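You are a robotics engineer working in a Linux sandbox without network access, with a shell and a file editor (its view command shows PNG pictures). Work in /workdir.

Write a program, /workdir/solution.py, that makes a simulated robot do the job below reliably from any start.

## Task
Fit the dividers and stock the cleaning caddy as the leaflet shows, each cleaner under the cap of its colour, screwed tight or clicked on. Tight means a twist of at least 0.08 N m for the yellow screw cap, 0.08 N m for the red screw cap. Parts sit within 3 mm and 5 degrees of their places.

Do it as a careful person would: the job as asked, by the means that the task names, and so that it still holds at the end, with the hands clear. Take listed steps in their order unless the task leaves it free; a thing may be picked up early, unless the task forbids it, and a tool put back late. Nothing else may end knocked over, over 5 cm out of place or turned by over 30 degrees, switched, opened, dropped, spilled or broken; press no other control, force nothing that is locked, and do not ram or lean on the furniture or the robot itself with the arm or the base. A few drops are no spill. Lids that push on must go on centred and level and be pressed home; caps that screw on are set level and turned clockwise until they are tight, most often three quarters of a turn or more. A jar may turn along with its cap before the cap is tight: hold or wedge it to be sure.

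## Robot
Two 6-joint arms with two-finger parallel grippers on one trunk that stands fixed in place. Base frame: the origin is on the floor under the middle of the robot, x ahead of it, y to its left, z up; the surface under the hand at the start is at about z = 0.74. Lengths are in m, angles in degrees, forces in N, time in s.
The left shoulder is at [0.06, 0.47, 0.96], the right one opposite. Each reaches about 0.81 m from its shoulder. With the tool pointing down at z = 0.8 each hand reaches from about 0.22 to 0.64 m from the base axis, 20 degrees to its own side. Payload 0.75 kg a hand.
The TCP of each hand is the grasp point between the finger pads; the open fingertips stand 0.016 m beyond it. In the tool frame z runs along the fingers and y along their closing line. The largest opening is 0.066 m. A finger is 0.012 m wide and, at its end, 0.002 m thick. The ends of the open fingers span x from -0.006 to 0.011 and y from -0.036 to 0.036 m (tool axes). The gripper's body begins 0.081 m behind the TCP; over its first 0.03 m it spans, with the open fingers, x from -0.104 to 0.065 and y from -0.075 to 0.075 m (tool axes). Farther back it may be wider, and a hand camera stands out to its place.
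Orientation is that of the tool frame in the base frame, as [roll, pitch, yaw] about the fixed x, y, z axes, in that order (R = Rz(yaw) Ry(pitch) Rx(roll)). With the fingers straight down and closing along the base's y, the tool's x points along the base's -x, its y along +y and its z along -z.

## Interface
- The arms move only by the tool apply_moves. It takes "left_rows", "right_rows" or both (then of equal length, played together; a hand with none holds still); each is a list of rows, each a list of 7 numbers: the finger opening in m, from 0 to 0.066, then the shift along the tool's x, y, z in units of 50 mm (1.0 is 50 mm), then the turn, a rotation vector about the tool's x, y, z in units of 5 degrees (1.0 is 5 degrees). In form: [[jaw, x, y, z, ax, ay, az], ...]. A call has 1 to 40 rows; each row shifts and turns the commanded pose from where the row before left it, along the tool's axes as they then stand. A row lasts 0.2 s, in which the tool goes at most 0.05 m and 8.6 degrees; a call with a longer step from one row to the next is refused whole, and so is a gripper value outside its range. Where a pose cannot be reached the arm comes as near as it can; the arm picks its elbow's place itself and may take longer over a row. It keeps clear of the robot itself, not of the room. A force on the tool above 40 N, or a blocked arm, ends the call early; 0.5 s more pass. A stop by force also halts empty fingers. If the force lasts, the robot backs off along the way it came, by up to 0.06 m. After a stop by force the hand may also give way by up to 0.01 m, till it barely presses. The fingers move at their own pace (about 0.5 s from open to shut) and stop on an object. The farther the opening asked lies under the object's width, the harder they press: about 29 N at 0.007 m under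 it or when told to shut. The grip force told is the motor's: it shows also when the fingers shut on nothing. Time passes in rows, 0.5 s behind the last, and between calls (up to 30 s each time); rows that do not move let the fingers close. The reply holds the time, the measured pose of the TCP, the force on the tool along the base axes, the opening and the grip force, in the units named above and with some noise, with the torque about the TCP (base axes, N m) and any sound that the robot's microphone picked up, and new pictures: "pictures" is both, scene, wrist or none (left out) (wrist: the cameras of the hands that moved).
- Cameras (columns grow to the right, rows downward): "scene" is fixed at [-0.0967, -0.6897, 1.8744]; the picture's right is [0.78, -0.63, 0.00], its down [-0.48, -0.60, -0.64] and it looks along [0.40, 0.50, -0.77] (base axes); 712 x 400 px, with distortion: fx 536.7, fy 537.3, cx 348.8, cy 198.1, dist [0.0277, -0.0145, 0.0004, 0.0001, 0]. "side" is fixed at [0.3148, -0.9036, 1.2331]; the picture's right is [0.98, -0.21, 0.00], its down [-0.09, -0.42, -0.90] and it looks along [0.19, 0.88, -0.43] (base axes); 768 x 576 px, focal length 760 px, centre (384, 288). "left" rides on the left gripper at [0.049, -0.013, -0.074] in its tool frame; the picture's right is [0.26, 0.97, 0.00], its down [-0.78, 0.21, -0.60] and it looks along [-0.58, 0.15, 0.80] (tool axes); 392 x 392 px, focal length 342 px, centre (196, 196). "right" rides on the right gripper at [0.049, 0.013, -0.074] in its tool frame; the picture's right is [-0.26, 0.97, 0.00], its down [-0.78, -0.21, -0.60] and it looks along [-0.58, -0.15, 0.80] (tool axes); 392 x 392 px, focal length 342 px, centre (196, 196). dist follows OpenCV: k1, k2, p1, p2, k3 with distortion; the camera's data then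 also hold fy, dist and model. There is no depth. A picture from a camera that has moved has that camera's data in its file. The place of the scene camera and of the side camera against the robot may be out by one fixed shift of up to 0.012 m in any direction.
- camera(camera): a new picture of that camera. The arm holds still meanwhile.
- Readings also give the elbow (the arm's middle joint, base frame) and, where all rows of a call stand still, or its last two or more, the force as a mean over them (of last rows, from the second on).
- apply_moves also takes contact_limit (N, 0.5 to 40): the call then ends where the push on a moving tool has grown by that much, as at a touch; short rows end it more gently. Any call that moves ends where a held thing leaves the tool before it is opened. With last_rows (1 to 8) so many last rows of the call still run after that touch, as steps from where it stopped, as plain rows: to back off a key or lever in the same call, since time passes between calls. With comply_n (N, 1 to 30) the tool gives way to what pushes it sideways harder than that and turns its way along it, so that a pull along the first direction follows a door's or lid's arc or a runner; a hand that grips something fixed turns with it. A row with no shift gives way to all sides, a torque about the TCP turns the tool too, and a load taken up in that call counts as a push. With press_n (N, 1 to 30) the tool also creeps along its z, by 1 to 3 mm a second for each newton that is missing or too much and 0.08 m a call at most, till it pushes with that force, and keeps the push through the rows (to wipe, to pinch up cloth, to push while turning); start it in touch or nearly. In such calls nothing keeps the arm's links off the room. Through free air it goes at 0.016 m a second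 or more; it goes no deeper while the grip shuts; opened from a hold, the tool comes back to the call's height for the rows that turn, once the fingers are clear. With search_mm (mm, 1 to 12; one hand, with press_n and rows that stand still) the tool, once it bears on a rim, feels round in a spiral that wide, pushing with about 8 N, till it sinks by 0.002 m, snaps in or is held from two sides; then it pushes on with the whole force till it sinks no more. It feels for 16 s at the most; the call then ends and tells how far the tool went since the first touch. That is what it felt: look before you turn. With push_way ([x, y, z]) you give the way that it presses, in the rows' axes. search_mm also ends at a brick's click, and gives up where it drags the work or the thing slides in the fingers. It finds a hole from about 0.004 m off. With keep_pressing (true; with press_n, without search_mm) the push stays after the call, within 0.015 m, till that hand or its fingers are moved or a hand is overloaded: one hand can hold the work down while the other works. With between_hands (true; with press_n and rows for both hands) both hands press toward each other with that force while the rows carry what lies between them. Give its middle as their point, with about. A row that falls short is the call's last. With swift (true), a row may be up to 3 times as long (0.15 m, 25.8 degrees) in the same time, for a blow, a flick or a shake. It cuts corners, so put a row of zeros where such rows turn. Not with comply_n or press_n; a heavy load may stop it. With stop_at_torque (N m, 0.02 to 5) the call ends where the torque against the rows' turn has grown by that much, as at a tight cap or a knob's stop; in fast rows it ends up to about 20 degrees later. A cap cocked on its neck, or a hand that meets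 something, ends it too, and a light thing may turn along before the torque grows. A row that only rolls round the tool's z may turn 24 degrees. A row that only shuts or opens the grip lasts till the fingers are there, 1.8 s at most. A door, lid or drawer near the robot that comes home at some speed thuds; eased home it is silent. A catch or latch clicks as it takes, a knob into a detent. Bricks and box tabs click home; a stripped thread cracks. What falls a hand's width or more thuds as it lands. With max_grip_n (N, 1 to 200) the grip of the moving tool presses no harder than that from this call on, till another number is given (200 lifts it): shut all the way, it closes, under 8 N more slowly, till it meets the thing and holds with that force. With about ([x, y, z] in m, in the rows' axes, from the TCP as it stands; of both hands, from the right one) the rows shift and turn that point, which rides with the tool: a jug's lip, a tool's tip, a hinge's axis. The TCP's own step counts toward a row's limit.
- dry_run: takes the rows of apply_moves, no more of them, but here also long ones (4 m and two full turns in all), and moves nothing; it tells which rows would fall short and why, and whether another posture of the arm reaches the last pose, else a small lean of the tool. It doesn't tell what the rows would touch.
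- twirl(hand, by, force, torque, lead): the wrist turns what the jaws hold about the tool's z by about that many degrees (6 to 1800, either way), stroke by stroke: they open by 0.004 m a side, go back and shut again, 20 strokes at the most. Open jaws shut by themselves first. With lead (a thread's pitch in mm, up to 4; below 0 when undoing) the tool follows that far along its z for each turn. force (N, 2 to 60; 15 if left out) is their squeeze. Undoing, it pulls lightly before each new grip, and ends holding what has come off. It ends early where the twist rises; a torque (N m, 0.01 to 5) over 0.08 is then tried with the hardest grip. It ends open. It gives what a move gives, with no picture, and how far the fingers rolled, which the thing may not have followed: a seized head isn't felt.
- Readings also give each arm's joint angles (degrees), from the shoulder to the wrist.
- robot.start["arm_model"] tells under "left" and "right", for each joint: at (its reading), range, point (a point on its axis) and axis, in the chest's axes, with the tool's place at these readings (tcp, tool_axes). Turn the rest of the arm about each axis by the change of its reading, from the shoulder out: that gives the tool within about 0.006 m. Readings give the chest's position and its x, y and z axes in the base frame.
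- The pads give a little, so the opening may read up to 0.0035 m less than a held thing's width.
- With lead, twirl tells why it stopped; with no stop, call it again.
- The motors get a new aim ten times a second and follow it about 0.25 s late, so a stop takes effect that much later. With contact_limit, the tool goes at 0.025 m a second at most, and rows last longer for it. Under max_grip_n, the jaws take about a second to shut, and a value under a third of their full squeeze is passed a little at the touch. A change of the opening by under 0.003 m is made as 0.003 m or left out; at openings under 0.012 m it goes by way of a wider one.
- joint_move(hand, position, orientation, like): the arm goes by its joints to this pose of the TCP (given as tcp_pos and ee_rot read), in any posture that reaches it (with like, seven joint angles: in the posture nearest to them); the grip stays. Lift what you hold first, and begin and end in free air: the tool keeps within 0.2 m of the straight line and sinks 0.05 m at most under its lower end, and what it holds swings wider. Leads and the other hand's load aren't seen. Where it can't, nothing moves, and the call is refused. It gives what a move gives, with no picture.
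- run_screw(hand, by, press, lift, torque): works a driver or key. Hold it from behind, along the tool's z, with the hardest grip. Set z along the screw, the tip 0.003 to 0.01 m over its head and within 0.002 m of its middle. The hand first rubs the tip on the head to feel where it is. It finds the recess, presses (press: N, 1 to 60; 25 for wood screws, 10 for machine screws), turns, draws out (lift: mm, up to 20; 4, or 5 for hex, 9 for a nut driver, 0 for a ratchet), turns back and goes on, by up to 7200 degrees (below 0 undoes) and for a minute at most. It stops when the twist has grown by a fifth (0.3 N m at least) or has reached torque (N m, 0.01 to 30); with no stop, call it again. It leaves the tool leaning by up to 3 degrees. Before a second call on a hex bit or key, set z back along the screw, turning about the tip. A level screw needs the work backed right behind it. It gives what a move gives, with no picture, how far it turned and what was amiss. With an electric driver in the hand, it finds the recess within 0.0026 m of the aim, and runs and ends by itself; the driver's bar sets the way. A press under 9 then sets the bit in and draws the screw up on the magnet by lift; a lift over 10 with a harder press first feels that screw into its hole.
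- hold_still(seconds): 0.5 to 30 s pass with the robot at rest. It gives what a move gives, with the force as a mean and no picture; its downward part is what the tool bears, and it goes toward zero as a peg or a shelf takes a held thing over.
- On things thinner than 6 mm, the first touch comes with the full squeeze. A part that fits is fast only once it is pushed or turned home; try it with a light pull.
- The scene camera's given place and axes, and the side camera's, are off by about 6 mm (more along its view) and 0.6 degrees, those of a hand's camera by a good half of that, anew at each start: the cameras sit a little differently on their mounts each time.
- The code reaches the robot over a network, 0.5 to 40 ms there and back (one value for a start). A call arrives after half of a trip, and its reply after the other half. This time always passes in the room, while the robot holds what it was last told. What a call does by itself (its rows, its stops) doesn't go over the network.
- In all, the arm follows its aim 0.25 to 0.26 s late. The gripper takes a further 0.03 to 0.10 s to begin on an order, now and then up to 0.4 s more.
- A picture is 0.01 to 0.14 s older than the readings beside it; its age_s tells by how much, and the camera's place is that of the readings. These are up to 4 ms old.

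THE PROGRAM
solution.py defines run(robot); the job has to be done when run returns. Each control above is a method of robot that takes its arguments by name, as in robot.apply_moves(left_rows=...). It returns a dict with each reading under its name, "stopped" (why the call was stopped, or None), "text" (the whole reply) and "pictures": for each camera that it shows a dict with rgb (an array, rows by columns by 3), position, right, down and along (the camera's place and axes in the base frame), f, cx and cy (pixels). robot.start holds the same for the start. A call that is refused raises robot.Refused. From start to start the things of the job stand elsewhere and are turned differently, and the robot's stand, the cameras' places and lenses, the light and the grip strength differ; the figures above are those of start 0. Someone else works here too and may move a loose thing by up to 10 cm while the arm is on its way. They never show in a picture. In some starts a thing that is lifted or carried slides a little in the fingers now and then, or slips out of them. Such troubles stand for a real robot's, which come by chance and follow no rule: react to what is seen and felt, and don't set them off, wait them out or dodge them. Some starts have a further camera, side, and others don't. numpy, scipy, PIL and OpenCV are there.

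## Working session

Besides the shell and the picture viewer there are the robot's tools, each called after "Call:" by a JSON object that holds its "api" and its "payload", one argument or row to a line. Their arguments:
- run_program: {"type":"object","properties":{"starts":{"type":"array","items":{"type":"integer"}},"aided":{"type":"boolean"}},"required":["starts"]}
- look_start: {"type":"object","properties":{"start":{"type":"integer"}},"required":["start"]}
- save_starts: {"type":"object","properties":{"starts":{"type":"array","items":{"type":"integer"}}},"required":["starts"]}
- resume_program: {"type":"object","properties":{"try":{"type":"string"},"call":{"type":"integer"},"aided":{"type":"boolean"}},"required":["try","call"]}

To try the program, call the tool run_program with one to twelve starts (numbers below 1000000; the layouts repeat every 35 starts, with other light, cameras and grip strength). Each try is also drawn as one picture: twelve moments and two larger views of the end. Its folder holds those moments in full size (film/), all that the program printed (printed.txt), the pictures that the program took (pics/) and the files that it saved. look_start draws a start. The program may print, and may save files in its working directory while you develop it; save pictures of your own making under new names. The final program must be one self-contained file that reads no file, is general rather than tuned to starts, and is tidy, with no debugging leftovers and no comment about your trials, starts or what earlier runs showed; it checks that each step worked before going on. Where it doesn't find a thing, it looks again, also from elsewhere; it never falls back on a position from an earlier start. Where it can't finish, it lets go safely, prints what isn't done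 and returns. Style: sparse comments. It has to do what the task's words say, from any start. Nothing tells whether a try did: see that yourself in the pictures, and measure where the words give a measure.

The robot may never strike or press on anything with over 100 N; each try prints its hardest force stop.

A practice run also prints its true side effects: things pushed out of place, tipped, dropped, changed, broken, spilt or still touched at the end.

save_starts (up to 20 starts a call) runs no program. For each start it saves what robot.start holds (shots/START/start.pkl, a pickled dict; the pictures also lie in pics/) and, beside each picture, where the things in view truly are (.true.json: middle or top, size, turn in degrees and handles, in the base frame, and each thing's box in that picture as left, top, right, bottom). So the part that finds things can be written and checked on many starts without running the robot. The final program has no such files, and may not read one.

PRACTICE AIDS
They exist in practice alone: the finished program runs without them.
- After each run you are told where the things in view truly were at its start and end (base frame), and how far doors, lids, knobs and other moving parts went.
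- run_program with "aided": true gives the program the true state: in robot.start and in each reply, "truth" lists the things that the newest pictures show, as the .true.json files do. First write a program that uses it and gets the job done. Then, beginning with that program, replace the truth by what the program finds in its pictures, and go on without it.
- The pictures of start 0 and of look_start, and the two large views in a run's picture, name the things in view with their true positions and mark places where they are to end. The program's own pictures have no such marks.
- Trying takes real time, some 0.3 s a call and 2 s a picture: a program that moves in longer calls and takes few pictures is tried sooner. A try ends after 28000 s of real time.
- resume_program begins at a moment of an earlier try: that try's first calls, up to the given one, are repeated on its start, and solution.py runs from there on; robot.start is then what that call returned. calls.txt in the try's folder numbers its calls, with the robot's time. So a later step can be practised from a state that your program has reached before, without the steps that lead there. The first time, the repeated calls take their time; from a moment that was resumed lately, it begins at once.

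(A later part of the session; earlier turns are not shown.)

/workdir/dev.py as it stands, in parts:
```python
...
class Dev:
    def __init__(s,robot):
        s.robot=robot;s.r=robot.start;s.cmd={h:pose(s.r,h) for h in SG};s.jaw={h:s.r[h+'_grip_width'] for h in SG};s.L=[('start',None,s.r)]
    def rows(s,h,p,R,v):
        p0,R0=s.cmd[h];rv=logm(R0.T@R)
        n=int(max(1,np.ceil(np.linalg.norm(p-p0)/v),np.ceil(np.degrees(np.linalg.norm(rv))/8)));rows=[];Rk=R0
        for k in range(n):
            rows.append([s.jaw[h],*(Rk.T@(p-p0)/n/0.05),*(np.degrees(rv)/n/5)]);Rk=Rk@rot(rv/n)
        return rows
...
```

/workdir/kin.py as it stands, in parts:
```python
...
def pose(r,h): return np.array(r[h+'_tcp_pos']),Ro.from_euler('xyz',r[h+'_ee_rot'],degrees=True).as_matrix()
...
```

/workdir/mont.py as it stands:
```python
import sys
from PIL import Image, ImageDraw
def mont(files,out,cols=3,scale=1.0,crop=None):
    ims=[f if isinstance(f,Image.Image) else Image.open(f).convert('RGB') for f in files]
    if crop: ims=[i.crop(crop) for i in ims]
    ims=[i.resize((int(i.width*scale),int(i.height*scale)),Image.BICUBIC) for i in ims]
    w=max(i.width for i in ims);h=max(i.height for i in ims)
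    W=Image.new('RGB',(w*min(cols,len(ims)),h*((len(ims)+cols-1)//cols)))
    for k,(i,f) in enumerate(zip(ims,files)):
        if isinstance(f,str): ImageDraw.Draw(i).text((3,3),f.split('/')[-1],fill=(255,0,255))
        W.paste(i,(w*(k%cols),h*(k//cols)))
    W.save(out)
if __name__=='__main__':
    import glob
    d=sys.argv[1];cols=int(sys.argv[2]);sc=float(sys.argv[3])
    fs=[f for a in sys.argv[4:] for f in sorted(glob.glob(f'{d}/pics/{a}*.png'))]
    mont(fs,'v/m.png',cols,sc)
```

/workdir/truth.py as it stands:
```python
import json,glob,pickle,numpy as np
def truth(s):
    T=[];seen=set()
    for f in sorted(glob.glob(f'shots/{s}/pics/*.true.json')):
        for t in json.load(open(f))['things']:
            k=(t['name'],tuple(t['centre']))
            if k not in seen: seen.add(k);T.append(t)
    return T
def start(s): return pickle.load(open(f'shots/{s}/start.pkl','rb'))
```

```bash
cd /workdir
python3 -c "
from mont import *
fs=[f'shots/{s}/pics/000_right.png' for s in range(38) if s not in (11,27,34)][:35]
mont(fs,'v/m.png',7,0.66)"
```

```text
(no output)
```

View /workdir/v/m.png

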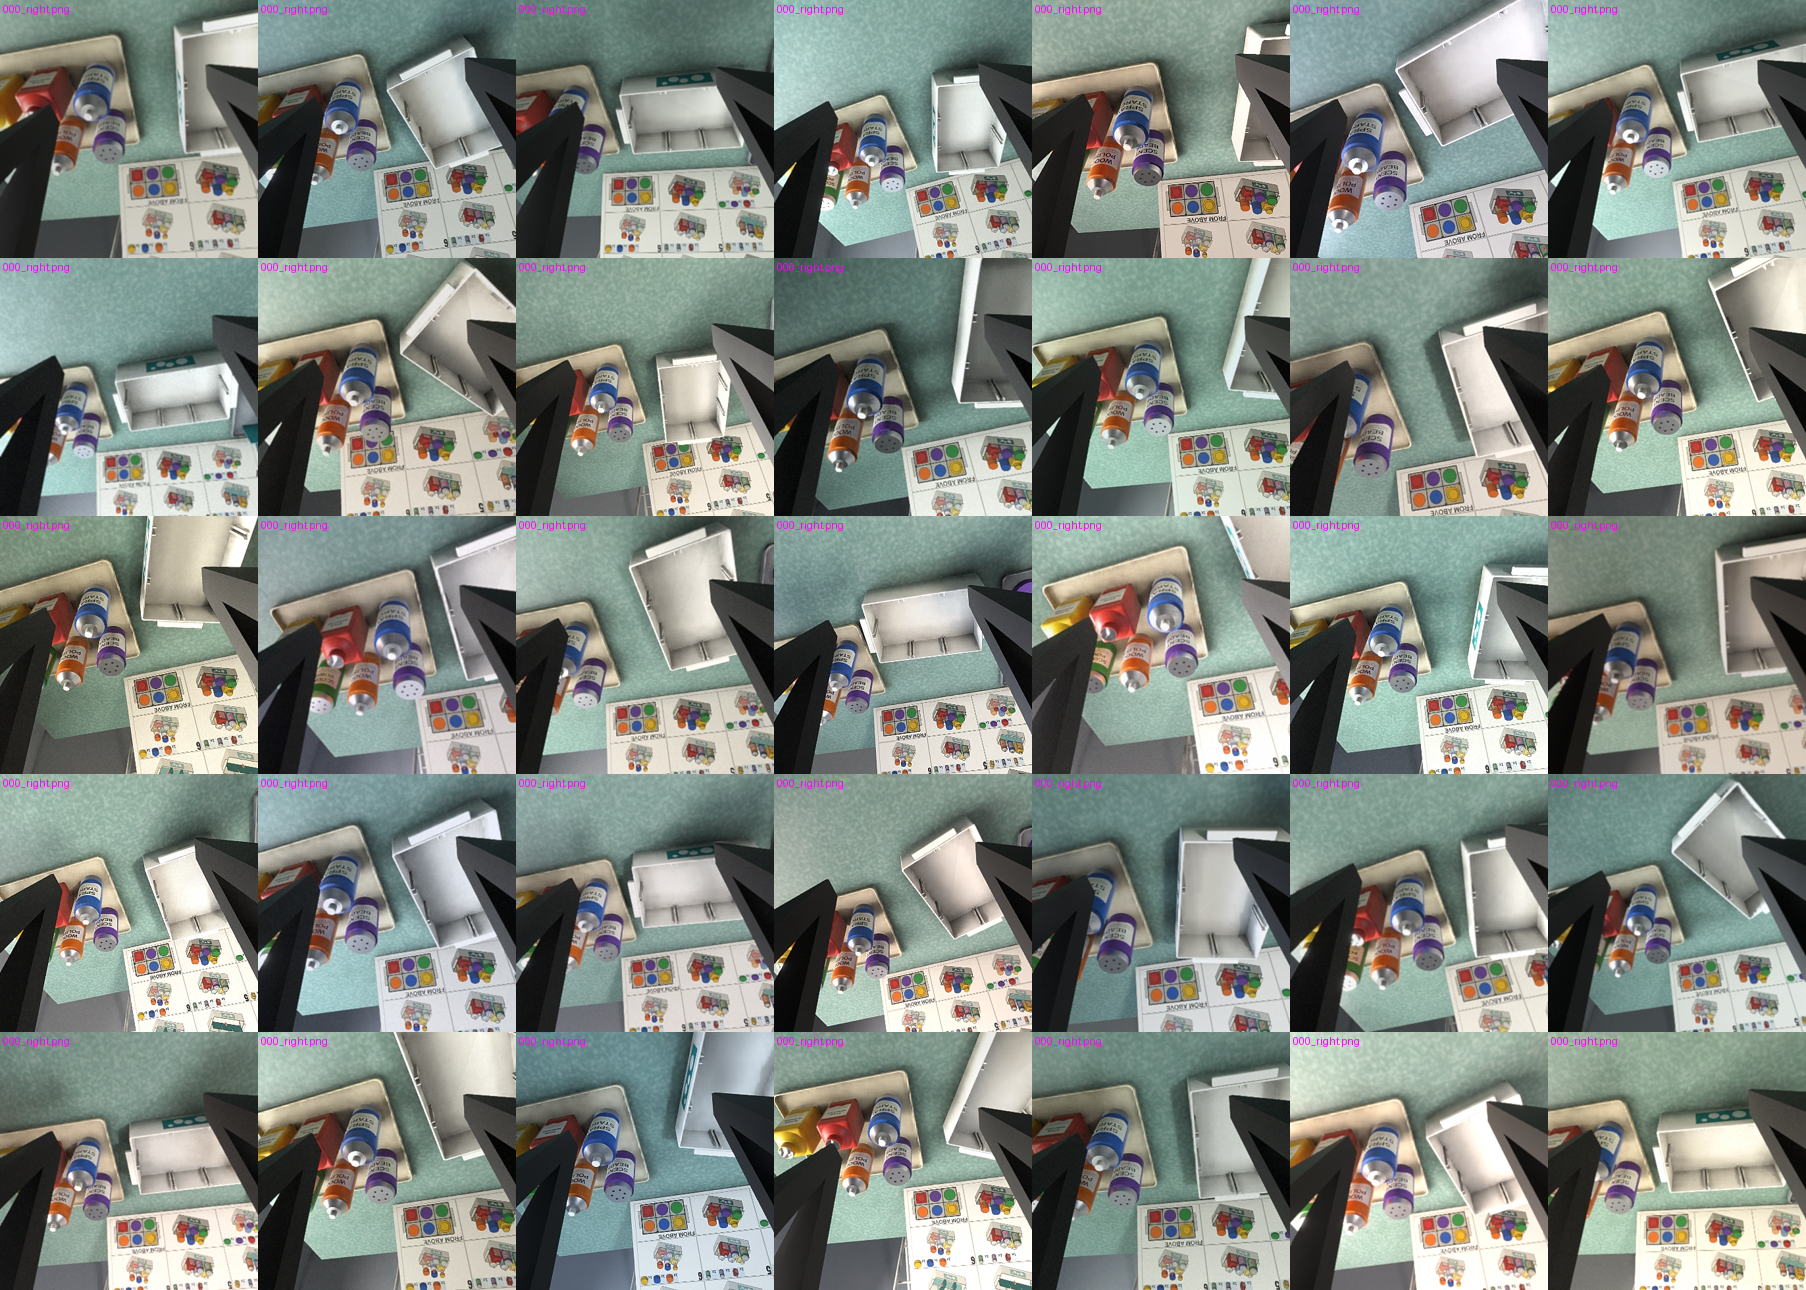

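```bash
cd /workdir; python3 -c "
from truth import *;from cams import *;from PIL import Image
from mont import mont
ims=[]
for h in('right','left'):
    A=np.array([start(s)['pictures'][h]['rgb'] for s in range(38)],float)
    m=np.clip((A.mean(0)/255)**0.5*300,0,255).astype(np.uint8)
    m=cv2.resize(m,None,fx=2,fy=2,interpolation=cv2.INTER_CUBIC)
    for k in range(0,392,50):
        cv2.line(m,(2*k,0),(2*k,784),(255,255,0),1);cv2.line(m,(0,2*k),(784,2*k),(255,255,0),1)
    ims.append(Image.fromarray(m))
ims.append(Image.open('shots/0/pics/000_side.png').crop((190,0,450,200)).resize((780,600),Image.BICUBIC))
ims.append(Image.open('shots/0/pics/000_side.png').crop((390,330,650,576)).resize((780,738),Image.BICUBIC))
mont(ims,'v/m.png',2)
"
```

```text
(no output)
```

View /workdir/v/m.png

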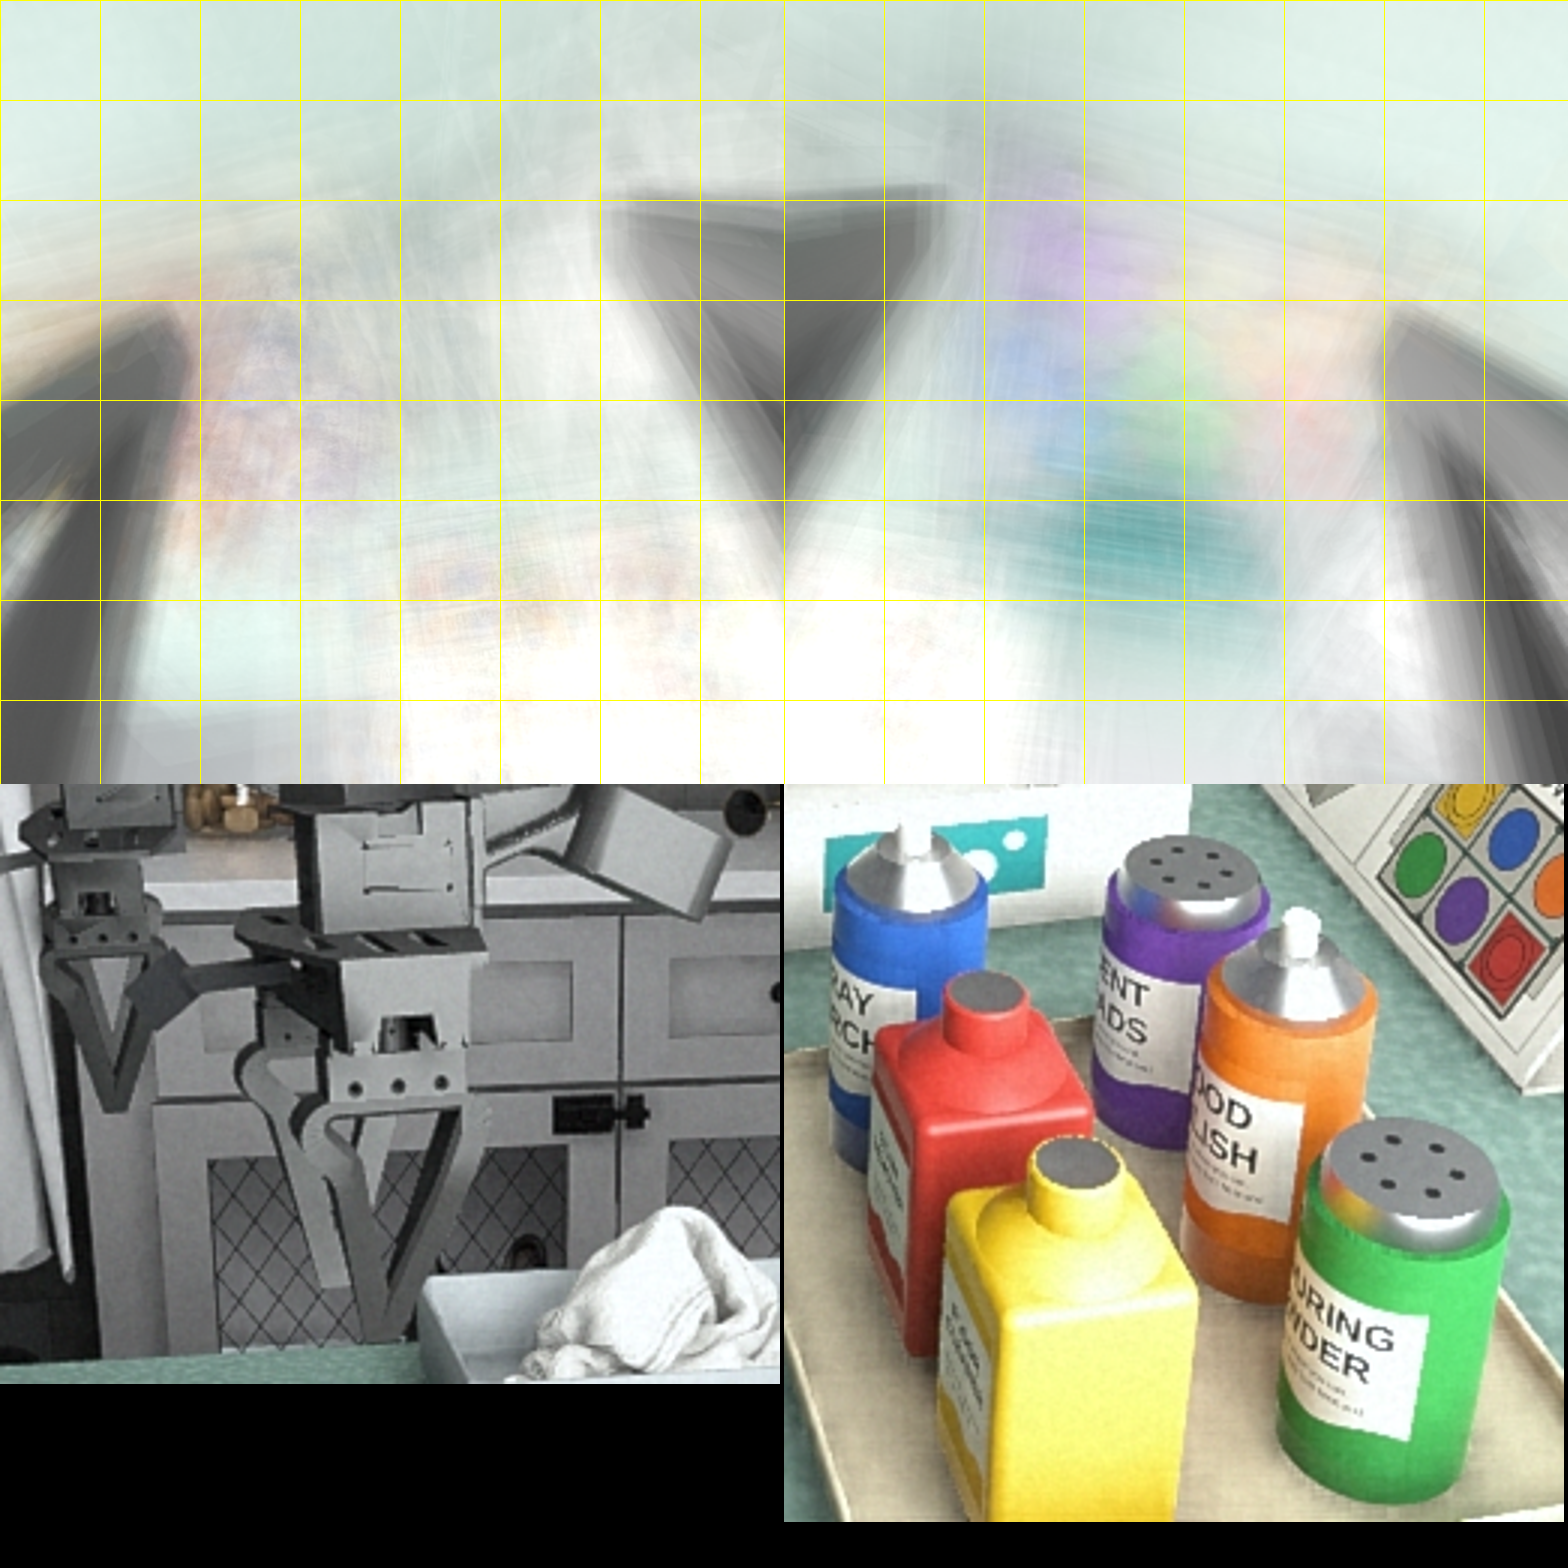

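```bash
cd /workdir; mkdir -p src; cat > src/a_geom.py <<'E'
import numpy as np
import cv2
from scipy.spatial import ConvexHull
from scipy.spatial.transform import Rotation

MM = 0.001
DEG = np.pi / 180
UP = np.array([0.0, 0.0, 1.0])
TABLE = 0.74


def rot(v):
    return cv2.Rodrigues(np.asarray(v, float))[0]


def rotvec(R):
    return Rotation.from_matrix(R).as_rotvec()


def frame(p=(0, 0, 0), R=None):
    T = np.eye(4)
    T[:3, 3] = p
    if R is not None:
        T[:3, :3] = R
    return T


def standing(x, y, z, yaw=0.0):
    return frame((x, y, z), rot(UP * yaw))


def inv(T):
    return frame(-T[:3, :3].T @ T[:3, 3], T[:3, :3].T)


def carry(T, X):
    return np.asarray(X) @ T[:3, :3].T + T[:3, 3]


def nudge(T, d):
    """Shift a pose by d[:3] and turn it about its own origin by d[3:], both in the outer frame."""
    return frame(T[:3, 3] + d[:3], rot(d[3:]) @ T[:3, :3])


def gap(A, B):
    return np.r_[B[:3, 3] - A[:3, 3], rotvec(B[:3, :3] @ A[:3, :3].T)]


def heading(T):
    return np.arctan2(T[1, 0] - T[0, 1], T[0, 0] + T[1, 1])


def tilt(T):
    return np.arccos(np.clip(abs(T[2, 2]), 0, 1))


def wrap(a, period=2 * np.pi):
    return (a + period / 2) % period - period / 2


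def norm(v):
    return float(np.linalg.norm(v))


def skew(v):
    return np.array([[0, -v[2], v[1]], [v[2], 0, -v[0]], [-v[1], v[0], 0]])


class Solid:
    """A convex piece of a thing: its corners in mm, its paint, and whether its outline is measured."""

    def __init__(self, corners, paint, traced=True):
        self.verts = np.asarray(corners, float) * MM
        self.paint, self.traced = paint, traced
        planes = ConvexHull(self.verts).equations
        self.planes = planes[np.unique(planes.round(6), axis=0, return_index=True)[1]]
        self.centre = (self.verts.min(0) + self.verts.max(0)) / 2
        self.radius = np.linalg.norm(self.verts - self.centre, axis=1).max()

    def hit(self, origin, rays):
        t = np.full(len(rays), np.inf)
        to = self.centre - origin
        near = np.flatnonzero(to @ to - (rays @ to) ** 2 < self.radius ** 2)
        if len(near):
            slope = rays[near] @ self.planes[:, :3].T
            slope[slope == 0] = 1e-12
            cross = -(self.planes[:, :3] @ origin + self.planes[:, 3]) / slope
            enter = np.where(slope < 0, cross, -np.inf).max(1)
            leave = np.where(slope > 0, cross, np.inf).min(1)
            ok = (enter < leave) & (enter > 0)
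            t[near[ok]] = enter[ok]
        return t


def block(xs, ys, zs):
    return [(x, y, z) for x in xs for y in ys for z in zs]


def lathe(*rings):
    a = np.arange(40) * np.pi / 20
    return np.vstack([np.c_[r * np.cos(a), r * np.sin(a), np.full(40, z)] for r, z in rings])


def rounded(half, radius, z):
    a = np.concatenate([(k + np.linspace(0, 1, 4)) * np.pi / 2 for k in range(4)])
    side = np.repeat([(1, 1), (-1, 1), (-1, -1), (1, -1)], 4, axis=0)
    return np.c_[side * (np.asarray(half) - radius) + radius * np.c_[np.cos(a), np.sin(a)], np.full(16, z)]
E
cat > models0.py <<'E'
exec(open('/workdir/src/a_geom.py').read())
DIM=dict(cl=105,cw=69.5,ch=62,hl=117,hw=35,hz0=54,hz1=58,lw=42,lz0=14,lz1=48,
 dl=101,ds=65.5,dh=56,dt=1.5,slot=2,sx=34.5,sz=28,ssz=28,
 bw=27,br=5,bh=88,bb=3,bc=25,bcz=98,bn=14,bnz=112,
 kr=25,kh=104,kc=22,kcr=8,kcz=116,kn=5,knz=126,
 sr=27,sh=85,shr=24.5,shz=96,
 cr=18,crh=19,pr=25,ph=32,lr=27.5,lh=15,bev=.7,
 fx0=-6,fx1=6,fz=16,ft=2,gx0=-20,gx1=28,gt=20,fi=0,gi=0)
def models(D):
    class d: pass
    d.__dict__
    d=type('d',(),D);M={}
    w=[Solid(block((-d.cl,d.cl),(s*d.cw,s*(d.cw-3)),(0,d.ch)),'white') for s in(1,-1)]
    w+=[Solid(block((s*d.cl,s*(d.cl-3)),(-d.cw,d.cw),(0,d.ch)),'white') for s in(1,-1)]
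    w+=[Solid(block((s*d.cl,s*d.hl),(-d.hw,d.hw),(d.hz0,d.hz1)),'white') for s in(1,-1)]
    w+=[Solid(block((-d.cl+1,d.cl-1),(-d.cw+1,d.cw-1),(0,3)),'white',False),Solid(block((-d.lw,d.lw),(-d.cw-.3,-d.cw),(d.lz0,d.lz1)),'teal')]
    M['caddy']=w;t=(-d.dt,d.dt)
    M['long']=[Solid(block((-d.dl,d.dl),t,(0,d.sz)),'teal')]+[Solid(block(x,t,(d.sz-1,d.dh)),'teal') for x in((-d.dl,-d.sx-d.slot),(-d.sx+d.slot,d.sx-d.slot),(d.sx+d.slot,d.dl))]
    M['short']=[Solid(block((-d.ds,d.ds),t,(d.ssz,d.dh)),'teal')]+[Solid(block((s*d.slot,s*d.ds),t,(0,d.ssz+1)),'teal') for s in(1,-1)]
    for c in('yellow','red'):
        M[c+' bottle']=[Solid(np.vstack([rounded([d.bw-2]*2,d.br-2,0),rounded([d.bw]*2,d.br,2),rounded([d.bw]*2,d.br,d.bh-d.bb),rounded([d.bw-d.bb]*2,max(1,d.br-d.bb),d.bh)]),c),
          Solid(lathe((d.bc,d.bh),(d.bn,d.bcz)),c),Solid(lathe((d.bn,d.bcz),(d.bn,d.bnz-.2)),c),Solid(lathe((d.bn-1,d.bnz-.2),(d.bn-1,d.bnz)),'metal')]
        M[c+' screw cap']=[Solid(lathe((d.cr,0),(d.cr,d.crh-d.bev),(d.cr-d.bev,d.crh)),c)]
    for c in('blue','orange'):
        M[c+' can']=[Solid(lathe((d.kr,0),(d.kr,d.kh-1),(d.kr-1,d.kh)),c),Solid(lathe((d.kc,d.kh),(d.kcr,d.kcz)),'metal'),Solid(lathe((d.kn,d.kcz),(d.kn,d.knz)),'metal')]
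        M[c+' spray cap']=[Solid(lathe((d.pr,0),(d.pr,d.ph-d.bev),(d.pr-d.bev,d.ph)),c)]
    for c in('green','purple'):
        M[c+' shaker']=[Solid(lathe((d.sr,0),(d.sr,d.sh-1),(d.sr-1,d.sh)),c),Solid(lathe((d.shr,d.sh),(d.shr,d.shz-1),(d.shr-1,d.shz)),'metal')]
        M[c+' shaker lid']=[Solid(lathe((d.lr,0),(d.lr,d.lh-d.bev),(d.lr-d.bev,d.lh)),c)]
    for s,n in((1,'f+'),(-1,'f-')):
        M[n]=[Solid(block((d.fx0,d.fx1),(s*d.fi,s*d.ft),(d.fz,))+block((d.gx0,d.gx1),(s*d.gi,s*d.gt),(-45,)),'dark')]
    return M
E
cat > src/c_pic.py <<'E'
HUES = {"red": (0, 13), "orange": (24, 12), "yellow": (49, 14), "green": (124, 22),
        "teal": (180, 17), "blue": (218, 19), "purple": (272, 28)}
TABLE_TINT = np.array([0.76, 1.0, 0.92])
OPPONENT = np.array([[0.23, 0.23, 0.23], [0.707, -0.707, 0.0], [0.408, 0.408, -0.816]], np.float32)


def ramp(x, lo, hi):
    return np.clip((x - lo) / (hi - lo), 0, 1)


def table_gains(rgb):
    """Gains that give the green table top its usual tint, or None if little of it shows."""
    px = cv2.blur(rgb, (5, 5))[::4, ::4].reshape(-1, 3).astype(float)
    px = px[(px[:, 1] > 60) & (px.max(1) < 235)]
    red, blue = px[:, 0] / px[:, 1], px[:, 2] / px[:, 1]
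    px = px[(red > 0.55) & (red < 0.92) & (blue > 0.76) & (blue < 1.14) & (blue > red)]
    if len(px) < 400:
        return None
    return TABLE_TINT / np.median(px / px[:, 1:2], axis=0)


class Picture:
    def __init__(self, data, gains):
        self.rgb = data["rgb"]
        self.size = np.array(self.rgb.shape[1::-1])
        self.focal = np.array([data["f"], data.get("fy", data["f"])])
        self.middle = np.array([data["cx"], data["cy"]]) - 0.5
        self.dist = np.asarray(data.get("dist", np.zeros(5)), float)
        axes = np.linalg.svd(np.c_[data["right"], data["down"], data["along"]])
        self.given = frame(data["position"], axes[0] @ axes[2])
        img = cv2.GaussianBlur(self.rgb.astype(np.float32), (0, 0), 0.7)
        self.colour = img @ OPPONENT.T
        # clipped highlights stay white
        img = img * (1 + (gains - 1) * ramp(img.min(2), 250, 215)[..., None]).astype(np.float32)
        hue, sat, val = cv2.split(cv2.cvtColor(img / 255, cv2.COLOR_RGB2HSV))
        self.paint = {}
        for name, (centre, width) in HUES.items():
            least = 0.42 if name in ("teal", "green") else 0.28
            near = ramp(np.abs(wrap(hue - centre, 360)), width * 1.4, width * 0.8)
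            self.paint[name] = near * ramp(sat, least - 0.1, least + 0.12) * ramp(sat * val, 0.03, 0.09)
        warmth = img[..., 0] / (img[..., 1] + 1)
        self.paint["white"] = ramp(warmth, 0.8, 0.96) * ramp(sat, 0.3, 0.2) * ramp(val, 0.12, 0.3)
        self.paint["metal"] = self.paint["white"] * 0.6
        self.paint["dark"] = ramp(val, 0.55, 0.15) * ramp(sat * val, 0.16, 0.08)

    def project(self, Q):
        xy = Q[:, :2] / Q[:, 2:]
        if self.dist.any():
            k1, k2, p1, p2, k3 = self.dist
            x, y = xy.T
            r = np.minimum(x * x + y * y, 1.5)
            s = 1 + r * (k1 + r * (k2 + r * k3))
            xy = np.c_[x * s + 2 * p1 * x * y + p2 * (r + 2 * x * x), y * s + p1 * (r + 2 * y * y) + 2 * p2 * x * y]
        return xy * self.focal + self.middle

    def rays(self, uv):
        xy = (np.asarray(uv, float).reshape(-1, 2) - self.middle) / self.focal
        if self.dist.any():
            xy = cv2.undistortPoints(xy[:, None], np.eye(3), self.dist)[:, 0]
        d = np.c_[xy, np.ones(len(xy))]
        return d / np.linalg.norm(d, axis=1, keepdims=True)

    def inside(self, uv, margin=3):
        return ((uv > margin) & (uv < self.size - 1 - margin)).all(-1)


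def sample(img, uv):
    shape = uv.shape[:-1]
    flat = uv.reshape(-1, uv.shape[-2], 2).astype(np.float32)
    out = cv2.remap(img, flat, None, cv2.INTER_LINEAR, borderMode=cv2.BORDER_REPLICATE)
    return out.reshape(shape + img.shape[2:])


def cast(pieces, rays):
    """The nearest piece along each camera ray (-1 for none); pieces are (name, solid, pose in the camera)."""
    depth, which = np.full(len(rays), np.inf), np.full(len(rays), -1)
    last = None
    for k, (name, solid, T) in enumerate(pieces):
        if T is not last:
            origin, local, last = inv(T)[:3, 3], rays @ T[:3, :3], T
        t = solid.hit(origin, local)
        closer = t < depth
        depth[closer], which[closer] = t[closer], k
    return which, depth


class Outline:
    """Points on the visible borders between paints, as a camera should see them."""

    def __init__(self, pic, pieces, names, spacing=4.0):
        points, owner, normals, links = [], [], [], []
        for k, (name, solid, T) in enumerate(pieces):
            Q = carry(T, solid.verts)
            if name not in names or not solid.traced or Q[:, 2].min() < 0.008:
                continue
            uv = pic.project(Q)
            if (uv.max(0) < 0).any() or (uv.min(0) > pic.size).any():
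                continue
            a = cv2.convexHull(uv.astype(np.float32), returnPoints=False)[:, 0]
            b = np.roll(a, -1)
            side = uv[b] - uv[a]
            length = np.linalg.norm(side, axis=1) + 1e-9
            ends = np.cumsum(length)
            s = np.arange(spacing / 2, min(ends[-1], 6000), spacing)
            e = np.searchsorted(ends, s)
            f = 1 - (ends[e] - s) / length[e]
            f = (f / Q[b[e], 2] / (f / Q[b[e], 2] + (1 - f) / Q[a[e], 2]))[:, None]
            n = side[e, ::-1] * [1, -1] / length[e, None]
            n *= np.sign(((uv[a[e]] - uv.mean(0)) * n).sum(1))[:, None]
            points.append(carry(T, solid.verts[a[e]] * (1 - f) + solid.verts[b[e]] * f))
            normals.append(n)
            owner.append(np.full(len(s), k))
            links.append(np.c_[a[e], b[e], f])
        self.Q, self.normal = np.vstack(points + [np.zeros((0, 3))]), np.vstack(normals + [np.zeros((0, 2))])
        self.owner = np.concatenate(owner + [np.zeros(0, int)])
        self.links = np.vstack(links + [np.zeros((0, 3))])
        self.uv = pic.project(self.Q)
        self.keep(pic.inside(self.uv))
        paints = np.array([p[1].paint for p in pieces] + ["none"])
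        bodies = np.array([p[0] for p in pieces] + [""])
        offsets = np.array([-0.7, 0.7, 3.0, -3.0])[:, None, None]
        seen = np.zeros((4, 0), int)
        if len(self.uv):
            seen = cast(pieces, pic.rays(self.uv + offsets * self.normal))[0].reshape(4, -1)
        self.name, self.inner, self.outer = bodies[self.owner], paints[self.owner], paints[seen[1]]
        depth = cast(pieces, self.Q / np.linalg.norm(self.Q, axis=1, keepdims=True))[1]
        free = np.linalg.norm(self.Q, axis=1) < depth + 1.5 * MM
        clear = (paints[seen[2]] == self.outer) & ((paints[seen[3]] != "dark") | (self.inner == "dark"))
        self.keep((bodies[seen[0]] == self.name) & (paints[seen[0]] == self.inner) & (self.outer != self.inner)
                  & (self.outer != "dark") & free & clear)
        self.X = np.zeros_like(self.Q)
        for k in np.unique(self.owner):
            self.X[self.owner == k] = carry(inv(pieces[k][2]), self.Q[self.owner == k])

    def keep(self, mask):
        for key, value in list(vars(self).items()):
            setattr(self, key, value[mask])

    def strength(self, pic, shift, reach):
        """How much each place along the normals looks like the expected border; also the colour slope there."""
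        steps = np.arange(-reach - 4, reach + 5)
        line = (self.uv + shift)[:, None] + steps[:, None] * self.normal[:, None]
        along = self.normal[:, None, ::-1] * [1, -1]
        colour = sum(sample(pic.colour, line + k * along) for k in (-1.2, 0, 1.2)) / 3
        slope = np.linalg.norm(colour[:, 2:] - colour[:, :-2], axis=2)[:, 2:-2] / 2
        paint = np.zeros(line.shape[:2], np.float32)
        for names, sign in ((self.inner, 1), (self.outer, -1)):
            for name in set(names) - {"none"}:
                rows = names == name
                weight = 0.3 if name in ("white", "metal") and sign < 0 else 1
                paint[rows] += sign * weight * sample(pic.paint[name], line[rows])
        n = paint.shape[1]
        step = sum(paint[:, 4 - k:n - 4 - k] - paint[:, 4 + k:n - 4 + k] for k in (1, 2, 3)) / 3
        return np.clip(step, 0, 1) * pic.inside(line[:, 4:-4], 1), slope

    def search(self, pic, reach):
        """The two likeliest borders on each normal: their offsets in pixels and their weights."""
        step, slope = self.strength(pic, 0, reach)
        left, mid, right = slope[:, :-2], slope[:, 1:-1], slope[:, 2:]
        score = ((mid >= left) & (mid > right)) * ramp(step, 0.05, 0.6) * mid / (mid + 4) * ramp(mid, 1.0, 2.5)
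        offset = np.arange(-reach, reach + 1) + 0.5 * (left - right) / np.minimum(left - 2 * mid + right, -1e-6)
        best = np.argsort(-score, axis=1)[:, :2]
        return np.take_along_axis(offset, best, 1), np.take_along_axis(score, best, 1)

    def best_shift(self, pic, reach, rows=slice(None)):
        """The shift of the whole outline, up to reach pixels, that suits the picture best."""
        wide = int(reach * 1.42) + 1
        grid = np.arange(-reach, reach + 1, 1 + reach // 15)
        shifts = np.stack(np.meshgrid(grid, grid), -1).reshape(-1, 2)
        step = self.strength(pic, 0, wide)[0][rows]
        index = np.rint(self.normal[rows] @ shifts.T).astype(int) + wide
        score = np.take_along_axis(step, index, 1).mean(0) * (1 - 0.15 * (shifts ** 2).sum(1) / reach ** 2)
        return shifts[score.argmax()].astype(float), float(score.max())
E
cat > cal.py <<'E'
from models0 import *
exec(open('/workdir/src/c_pic.py').read())
import kin,pickle,truth as TR
from PIL import Image
np.set_printoptions(precision=2,suppress=True,linewidth=200,formatter={'float':lambda x:'%6.2f'%x})
def world(s):
    W=[]
    for t in TR.truth(s):
        n={'cleaning caddy':'caddy','long divider':'long','short divider':'short'}.get(t['name'],t['name'])
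        W.append((n,standing(*t['centre'][:2],t['foot_top_z'][0],t['yaw']*DEG)))
    return W
def pieces(M,W,C,F=None,jaw=.066):
    Ci=inv(C);P=[]
    for n,T in W:
        X=Ci@T;P+=[(n,s,X) for s in M[n]]
    if F is not None:
        for n,s in(('f+',1),('f-',-1)): P.append((n,M[n][0],inv(F)@frame((0,s*jaw/2,0))))
    return P
def jac(pic,Q,n):
    z=Q[:,2:];g=np.c_[n*pic.focal/z,-(n*pic.focal*Q[:,:2]).sum(1,keepdims=True)/z**2]
    return g,np.c_[g,np.cross(Q,g)]
def fit(pic,mk,C,names,coarse=30,prior=(.02,.1)):
    o=Outline(pic,mk(C),names)
    if len(o.uv)<20: return None
    if coarse:
        best=None
        for a in(-4,-2,0,2,4):
            C1=C@frame(R=rot(UP*a*DEG));o=Outline(pic,mk(C1),names);sh,sc=o.best_shift(pic,coarse)
            if best is None or sc>best[0]: best=(sc,C1@frame(R=rot([sh[1]/pic.focal[0],-sh[0]/pic.focal[0],0])))
        C=best[1]
    for reach,sig in((10,5),(8,3),(5,1.5),(4,1),(3,.7),(3,.7)):
        o=Outline(pic,mk(C),names);off,w=o.search(pic,reach);g,J=jac(pic,o.Q,o.normal);d=np.zeros(6)
        for it in range(5):
            r=off-(J@d)[:,None];ww=w/(1+(r/sig)**2)**2;k=ww.argmax(1);i=np.arange(len(k));W=ww[i,k];y=off[i,k]
            H=J.T@(J*W[:,None])/sig**2+np.diag(np.repeat(1/np.array(prior)**2,3));d=np.linalg.solve(H,J.T@(W*y)/sig**2)
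        C=C@inv(frame(d[:3],rot(d[3:])))
    o.res=y-J@d;o.w=W;o.J=J;o.g=g
    return C,o,np.sqrt(np.diag(np.linalg.inv(H)))
def draw(pic,os_,sc=2):
    im=cv2.resize(pic.rgb,None,fx=sc,fy=sc,interpolation=cv2.INTER_CUBIC)
    for o in os_:
        for uv,w in zip(o.uv,o.w): cv2.circle(im,tuple(int(x) for x in (uv+.5)*sc*8-4),8,(255,0,255) if w>.15 else (0,255,255),-1,8,3)
    return Image.fromarray(im)
def load(run,s):
    L=pickle.load(open(run+'/log.pkl','rb'));V=[]
    for h,c,r in L:
        for h in('left','right'):
            if h in r['pictures']:
                d=r['pictures'][h];g=table_gains(L[0][2]['pictures'][h]['rgb'])
                pic=Picture(d,g);T=frame(*kin.pose(r,h));V.append(dict(h=h,pic=pic,T=T,F=inv(T)@pic.given,r=r,s=s,jaw=r[h+'_grip_width'],W=world(s)))
    return V
E
cat > t1.py <<'E'
from cal import *
from mont import mont
import time
M=models(DIM);V=load('runs/005_start30',30);ims=[]
names={n for n,T in V[0]['W']}
for i,v in enumerate(V):
    t=time.time()
    F,of,_=fit(v['pic'],lambda F:pieces(M,[],F,F),v['F'],{'f+','f-'},20,(.002,.01))
    C,o,sd=fit(v['pic'],lambda C:pieces(M,v['W'],C,F),v['pic'].given,names)
    v['C']=C
    e=gap(v['T'],C@inv(v['F']))
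    print(i,v['h'][0],e*np.repeat([1000,1/DEG],3),len(o.w),'%.2f %.2f'%((o.w>.15).mean(),np.sqrt((o.w*o.res**2).sum()/o.w.sum())),gap(v['F'],F)*np.repeat([1000,1/DEG],3),round(time.time()-t,1))
    if i in(3,6,10,15,20,27): ims.append(draw(v['pic'],[o,of]))
mont(ims,'v/m.png',3,.85)
E
python3 t1.py
```

```text
0 l [  1.85   7.45   4.26   2.73  -2.33  -0.97] 319 0.82 0.29 [ -1.30  -0.31  -1.30  -2.17  -0.93  -1.50] 0.2
1 r [ -0.19  -1.47  -0.45   0.37   0.05   5.35] 298 0.59 0.25 [ -1.04   1.07   1.33   0.84  -1.00  -1.79] 0.2
2 r [  2.28  -1.40   0.06  -0.96   1.97   4.53] 381 0.46 0.36 [ -0.80   0.71   4.26   1.38  -1.73  -1.81] 0.2
3 r [  2.38  -1.46  -0.72   0.89   0.59   5.09] 597 0.36 0.36 [ -1.12   0.57   4.17   1.41  -1.74  -1.76] 0.2
4 r [  3.52  -0.54  -0.70   0.48   2.23   4.78] 568 0.44 0.33 [ -1.03   0.93   4.13   1.40  -1.63  -1.59] 0.2
5 r [ -0.16   1.97  -1.12  -1.48  -0.36   4.50] 506 0.38 0.35 [ -1.01   0.35   3.93   1.35  -1.48  -1.87] 0.3
6 r [  2.07   3.18   0.73  -1.98  -0.73   4.45] 491 0.40 0.36 [ -0.51   1.71   0.31   0.87  -0.88  -1.78] 0.3
7 r [  0.43   0.76  -1.41  -1.11  -0.77   4.56] 564 0.44 0.36 [ -0.75   0.52   4.45   1.55  -1.80  -1.61] 0.3
8 r [  3.40   1.15  -1.55  -0.14   0.50   5.00] 717 0.48 0.36 [ -1.29   0.40   4.18   1.29  -1.28  -1.93] 0.4
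9 r [  0.52   1.45  -1.76  -0.23   0.14   5.03] 305 0.78 0.18 [ -1.33   0.09   4.23   1.29  -1.49  -1.88] 0.2
10 r [  0.90   1.64  -1.99  -1.68   1.09   4.76] 348 0.81 0.18 [ -1.86  -0.05   3.83   1.16  -1.19  -2.10] 0.2
11 r [  0.89   0.47  -0.98  -0.56  -1.27   4.92] 433 0.70 0.27 [ -1.70   0.18   3.87   1.13  -1.20  -1.94] 0.2
12 r [  0.42   1.53  -1.83   0.31   0.08   5.00] 410 0.80 0.22 [ -0.42   1.87   0.72   1.13  -1.02  -1.50] 0.2
13 r [  0.02   1.71  -1.33   0.60  -0.70   4.92] 474 0.74 0.25 [ -0.84   1.17   2.27   1.17  -1.21  -1.77] 0.2
14 r [ -1.73   1.48  -2.58  -1.74  -0.70   4.44] 416 0.57 0.24 [ -0.58   1.62   1.72   1.10  -1.18  -1.70] 0.2
15 r [  2.32   2.39   0.43   0.11   1.37   4.63] 262 0.48 0.18 [ -0.50   0.20   4.60   1.23  -2.15  -1.84] 0.2
16 r [ -0.84   1.21   0.66  -2.13  -0.54   4.07] 307 0.57 0.24 [ -0.58   2.71  -1.75   0.77  -0.60  -1.26] 0.2
17 r [ -0.28  -1.89  -3.65   0.39  -1.17   5.25] 238 0.51 0.24 [  1.96   0.47   2.77   2.50  -3.79  -3.43] 0.2
18 l [ -1.64   0.13   5.00   3.02  -2.26  -1.58] 334 0.82 0.24 [ -0.09  -0.52   2.28  -1.69  -0.31  -1.36] 0.2
19 l [ -3.82   2.81  -0.81   3.92  -1.10  -1.18] 403 0.78 0.22 [ -0.07   0.69   2.17  -1.54  -0.06  -0.78] 0.2
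20 l [ -3.25   3.57   0.78   3.91  -1.08  -0.97] 444 0.81 0.23 [ -0.68  -0.28   1.62  -1.58   0.11  -1.37] 0.2
21 l [ -1.60   5.04   0.37   3.77  -1.24  -1.69] 418 0.88 0.24 [  0.33  -1.15   2.07  -2.14  -1.02  -1.58] 0.2
22 l [ -0.44   6.08   1.07   3.35  -1.66  -1.95] 451 0.81 0.26 [  1.09  -1.09  -0.42  -1.50  -0.06  -1.18] 0.2
23 l [  0.48   6.03   2.59   3.28  -1.85  -0.91] 415 0.78 0.28 [  0.01  -0.18   2.43  -1.48   0.04  -1.25] 0.2
24 l [  2.62   6.57   2.45   3.71  -1.56  -1.22] 432 0.85 0.27 [  0.01  -1.73  -1.86  -0.80   1.33  -2.04] 0.2
25 l [  2.72   5.38   2.82   3.78  -1.50  -0.62] 481 0.74 0.27 [  0.90  -0.58   1.92  -2.14  -0.92  -1.11] 0.2
26 l [  7.18   2.96   6.53   4.07  -1.62  -1.10] 374 0.69 0.29 [ -0.03  -0.68   2.19  -2.07  -0.45  -1.43] 0.2
27 l [  2.44   3.92  -0.32   3.81  -0.65  -3.24] 512 0.63 0.27 [  0.27  -0.45   2.15  -1.89  -0.49  -1.14] 0.3
28 l [ -2.42   0.99  -3.95   3.32   0.03  -3.86] 531 0.53 0.30 [  3.45  -0.24   0.87  -3.11  -2.83   0.42] 0.3
29 l [  3.74   0.59  -1.23   4.08  -0.52  -2.56] 515 0.60 0.25 [ -0.17  -0.71   2.73  -1.75  -0.04  -1.52] 0.3
30 l [  5.32   3.51  -2.23   4.00  -1.53  -1.35] 499 0.43 0.32 [  0.64  -0.65   2.60  -2.08  -0.76  -1.41] 0.3
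31 l [  3.62   7.47   0.81   3.68  -1.83  -1.47] 522 0.43 0.33 [  0.38  -0.30   1.93  -1.83  -0.55  -1.19] 0.3
32 l [  3.78   4.14  -0.22   3.68  -2.36  -1.12] 538 0.45 0.34 [  0.86  -0.73   2.57  -2.13  -0.87  -1.28] 0.3
33 l [  1.55   3.04   4.19   3.57  -2.16  -1.11] 373 0.46 0.27 [  0.39  -0.21   2.60  -2.04  -0.67  -1.27] 0.2
```

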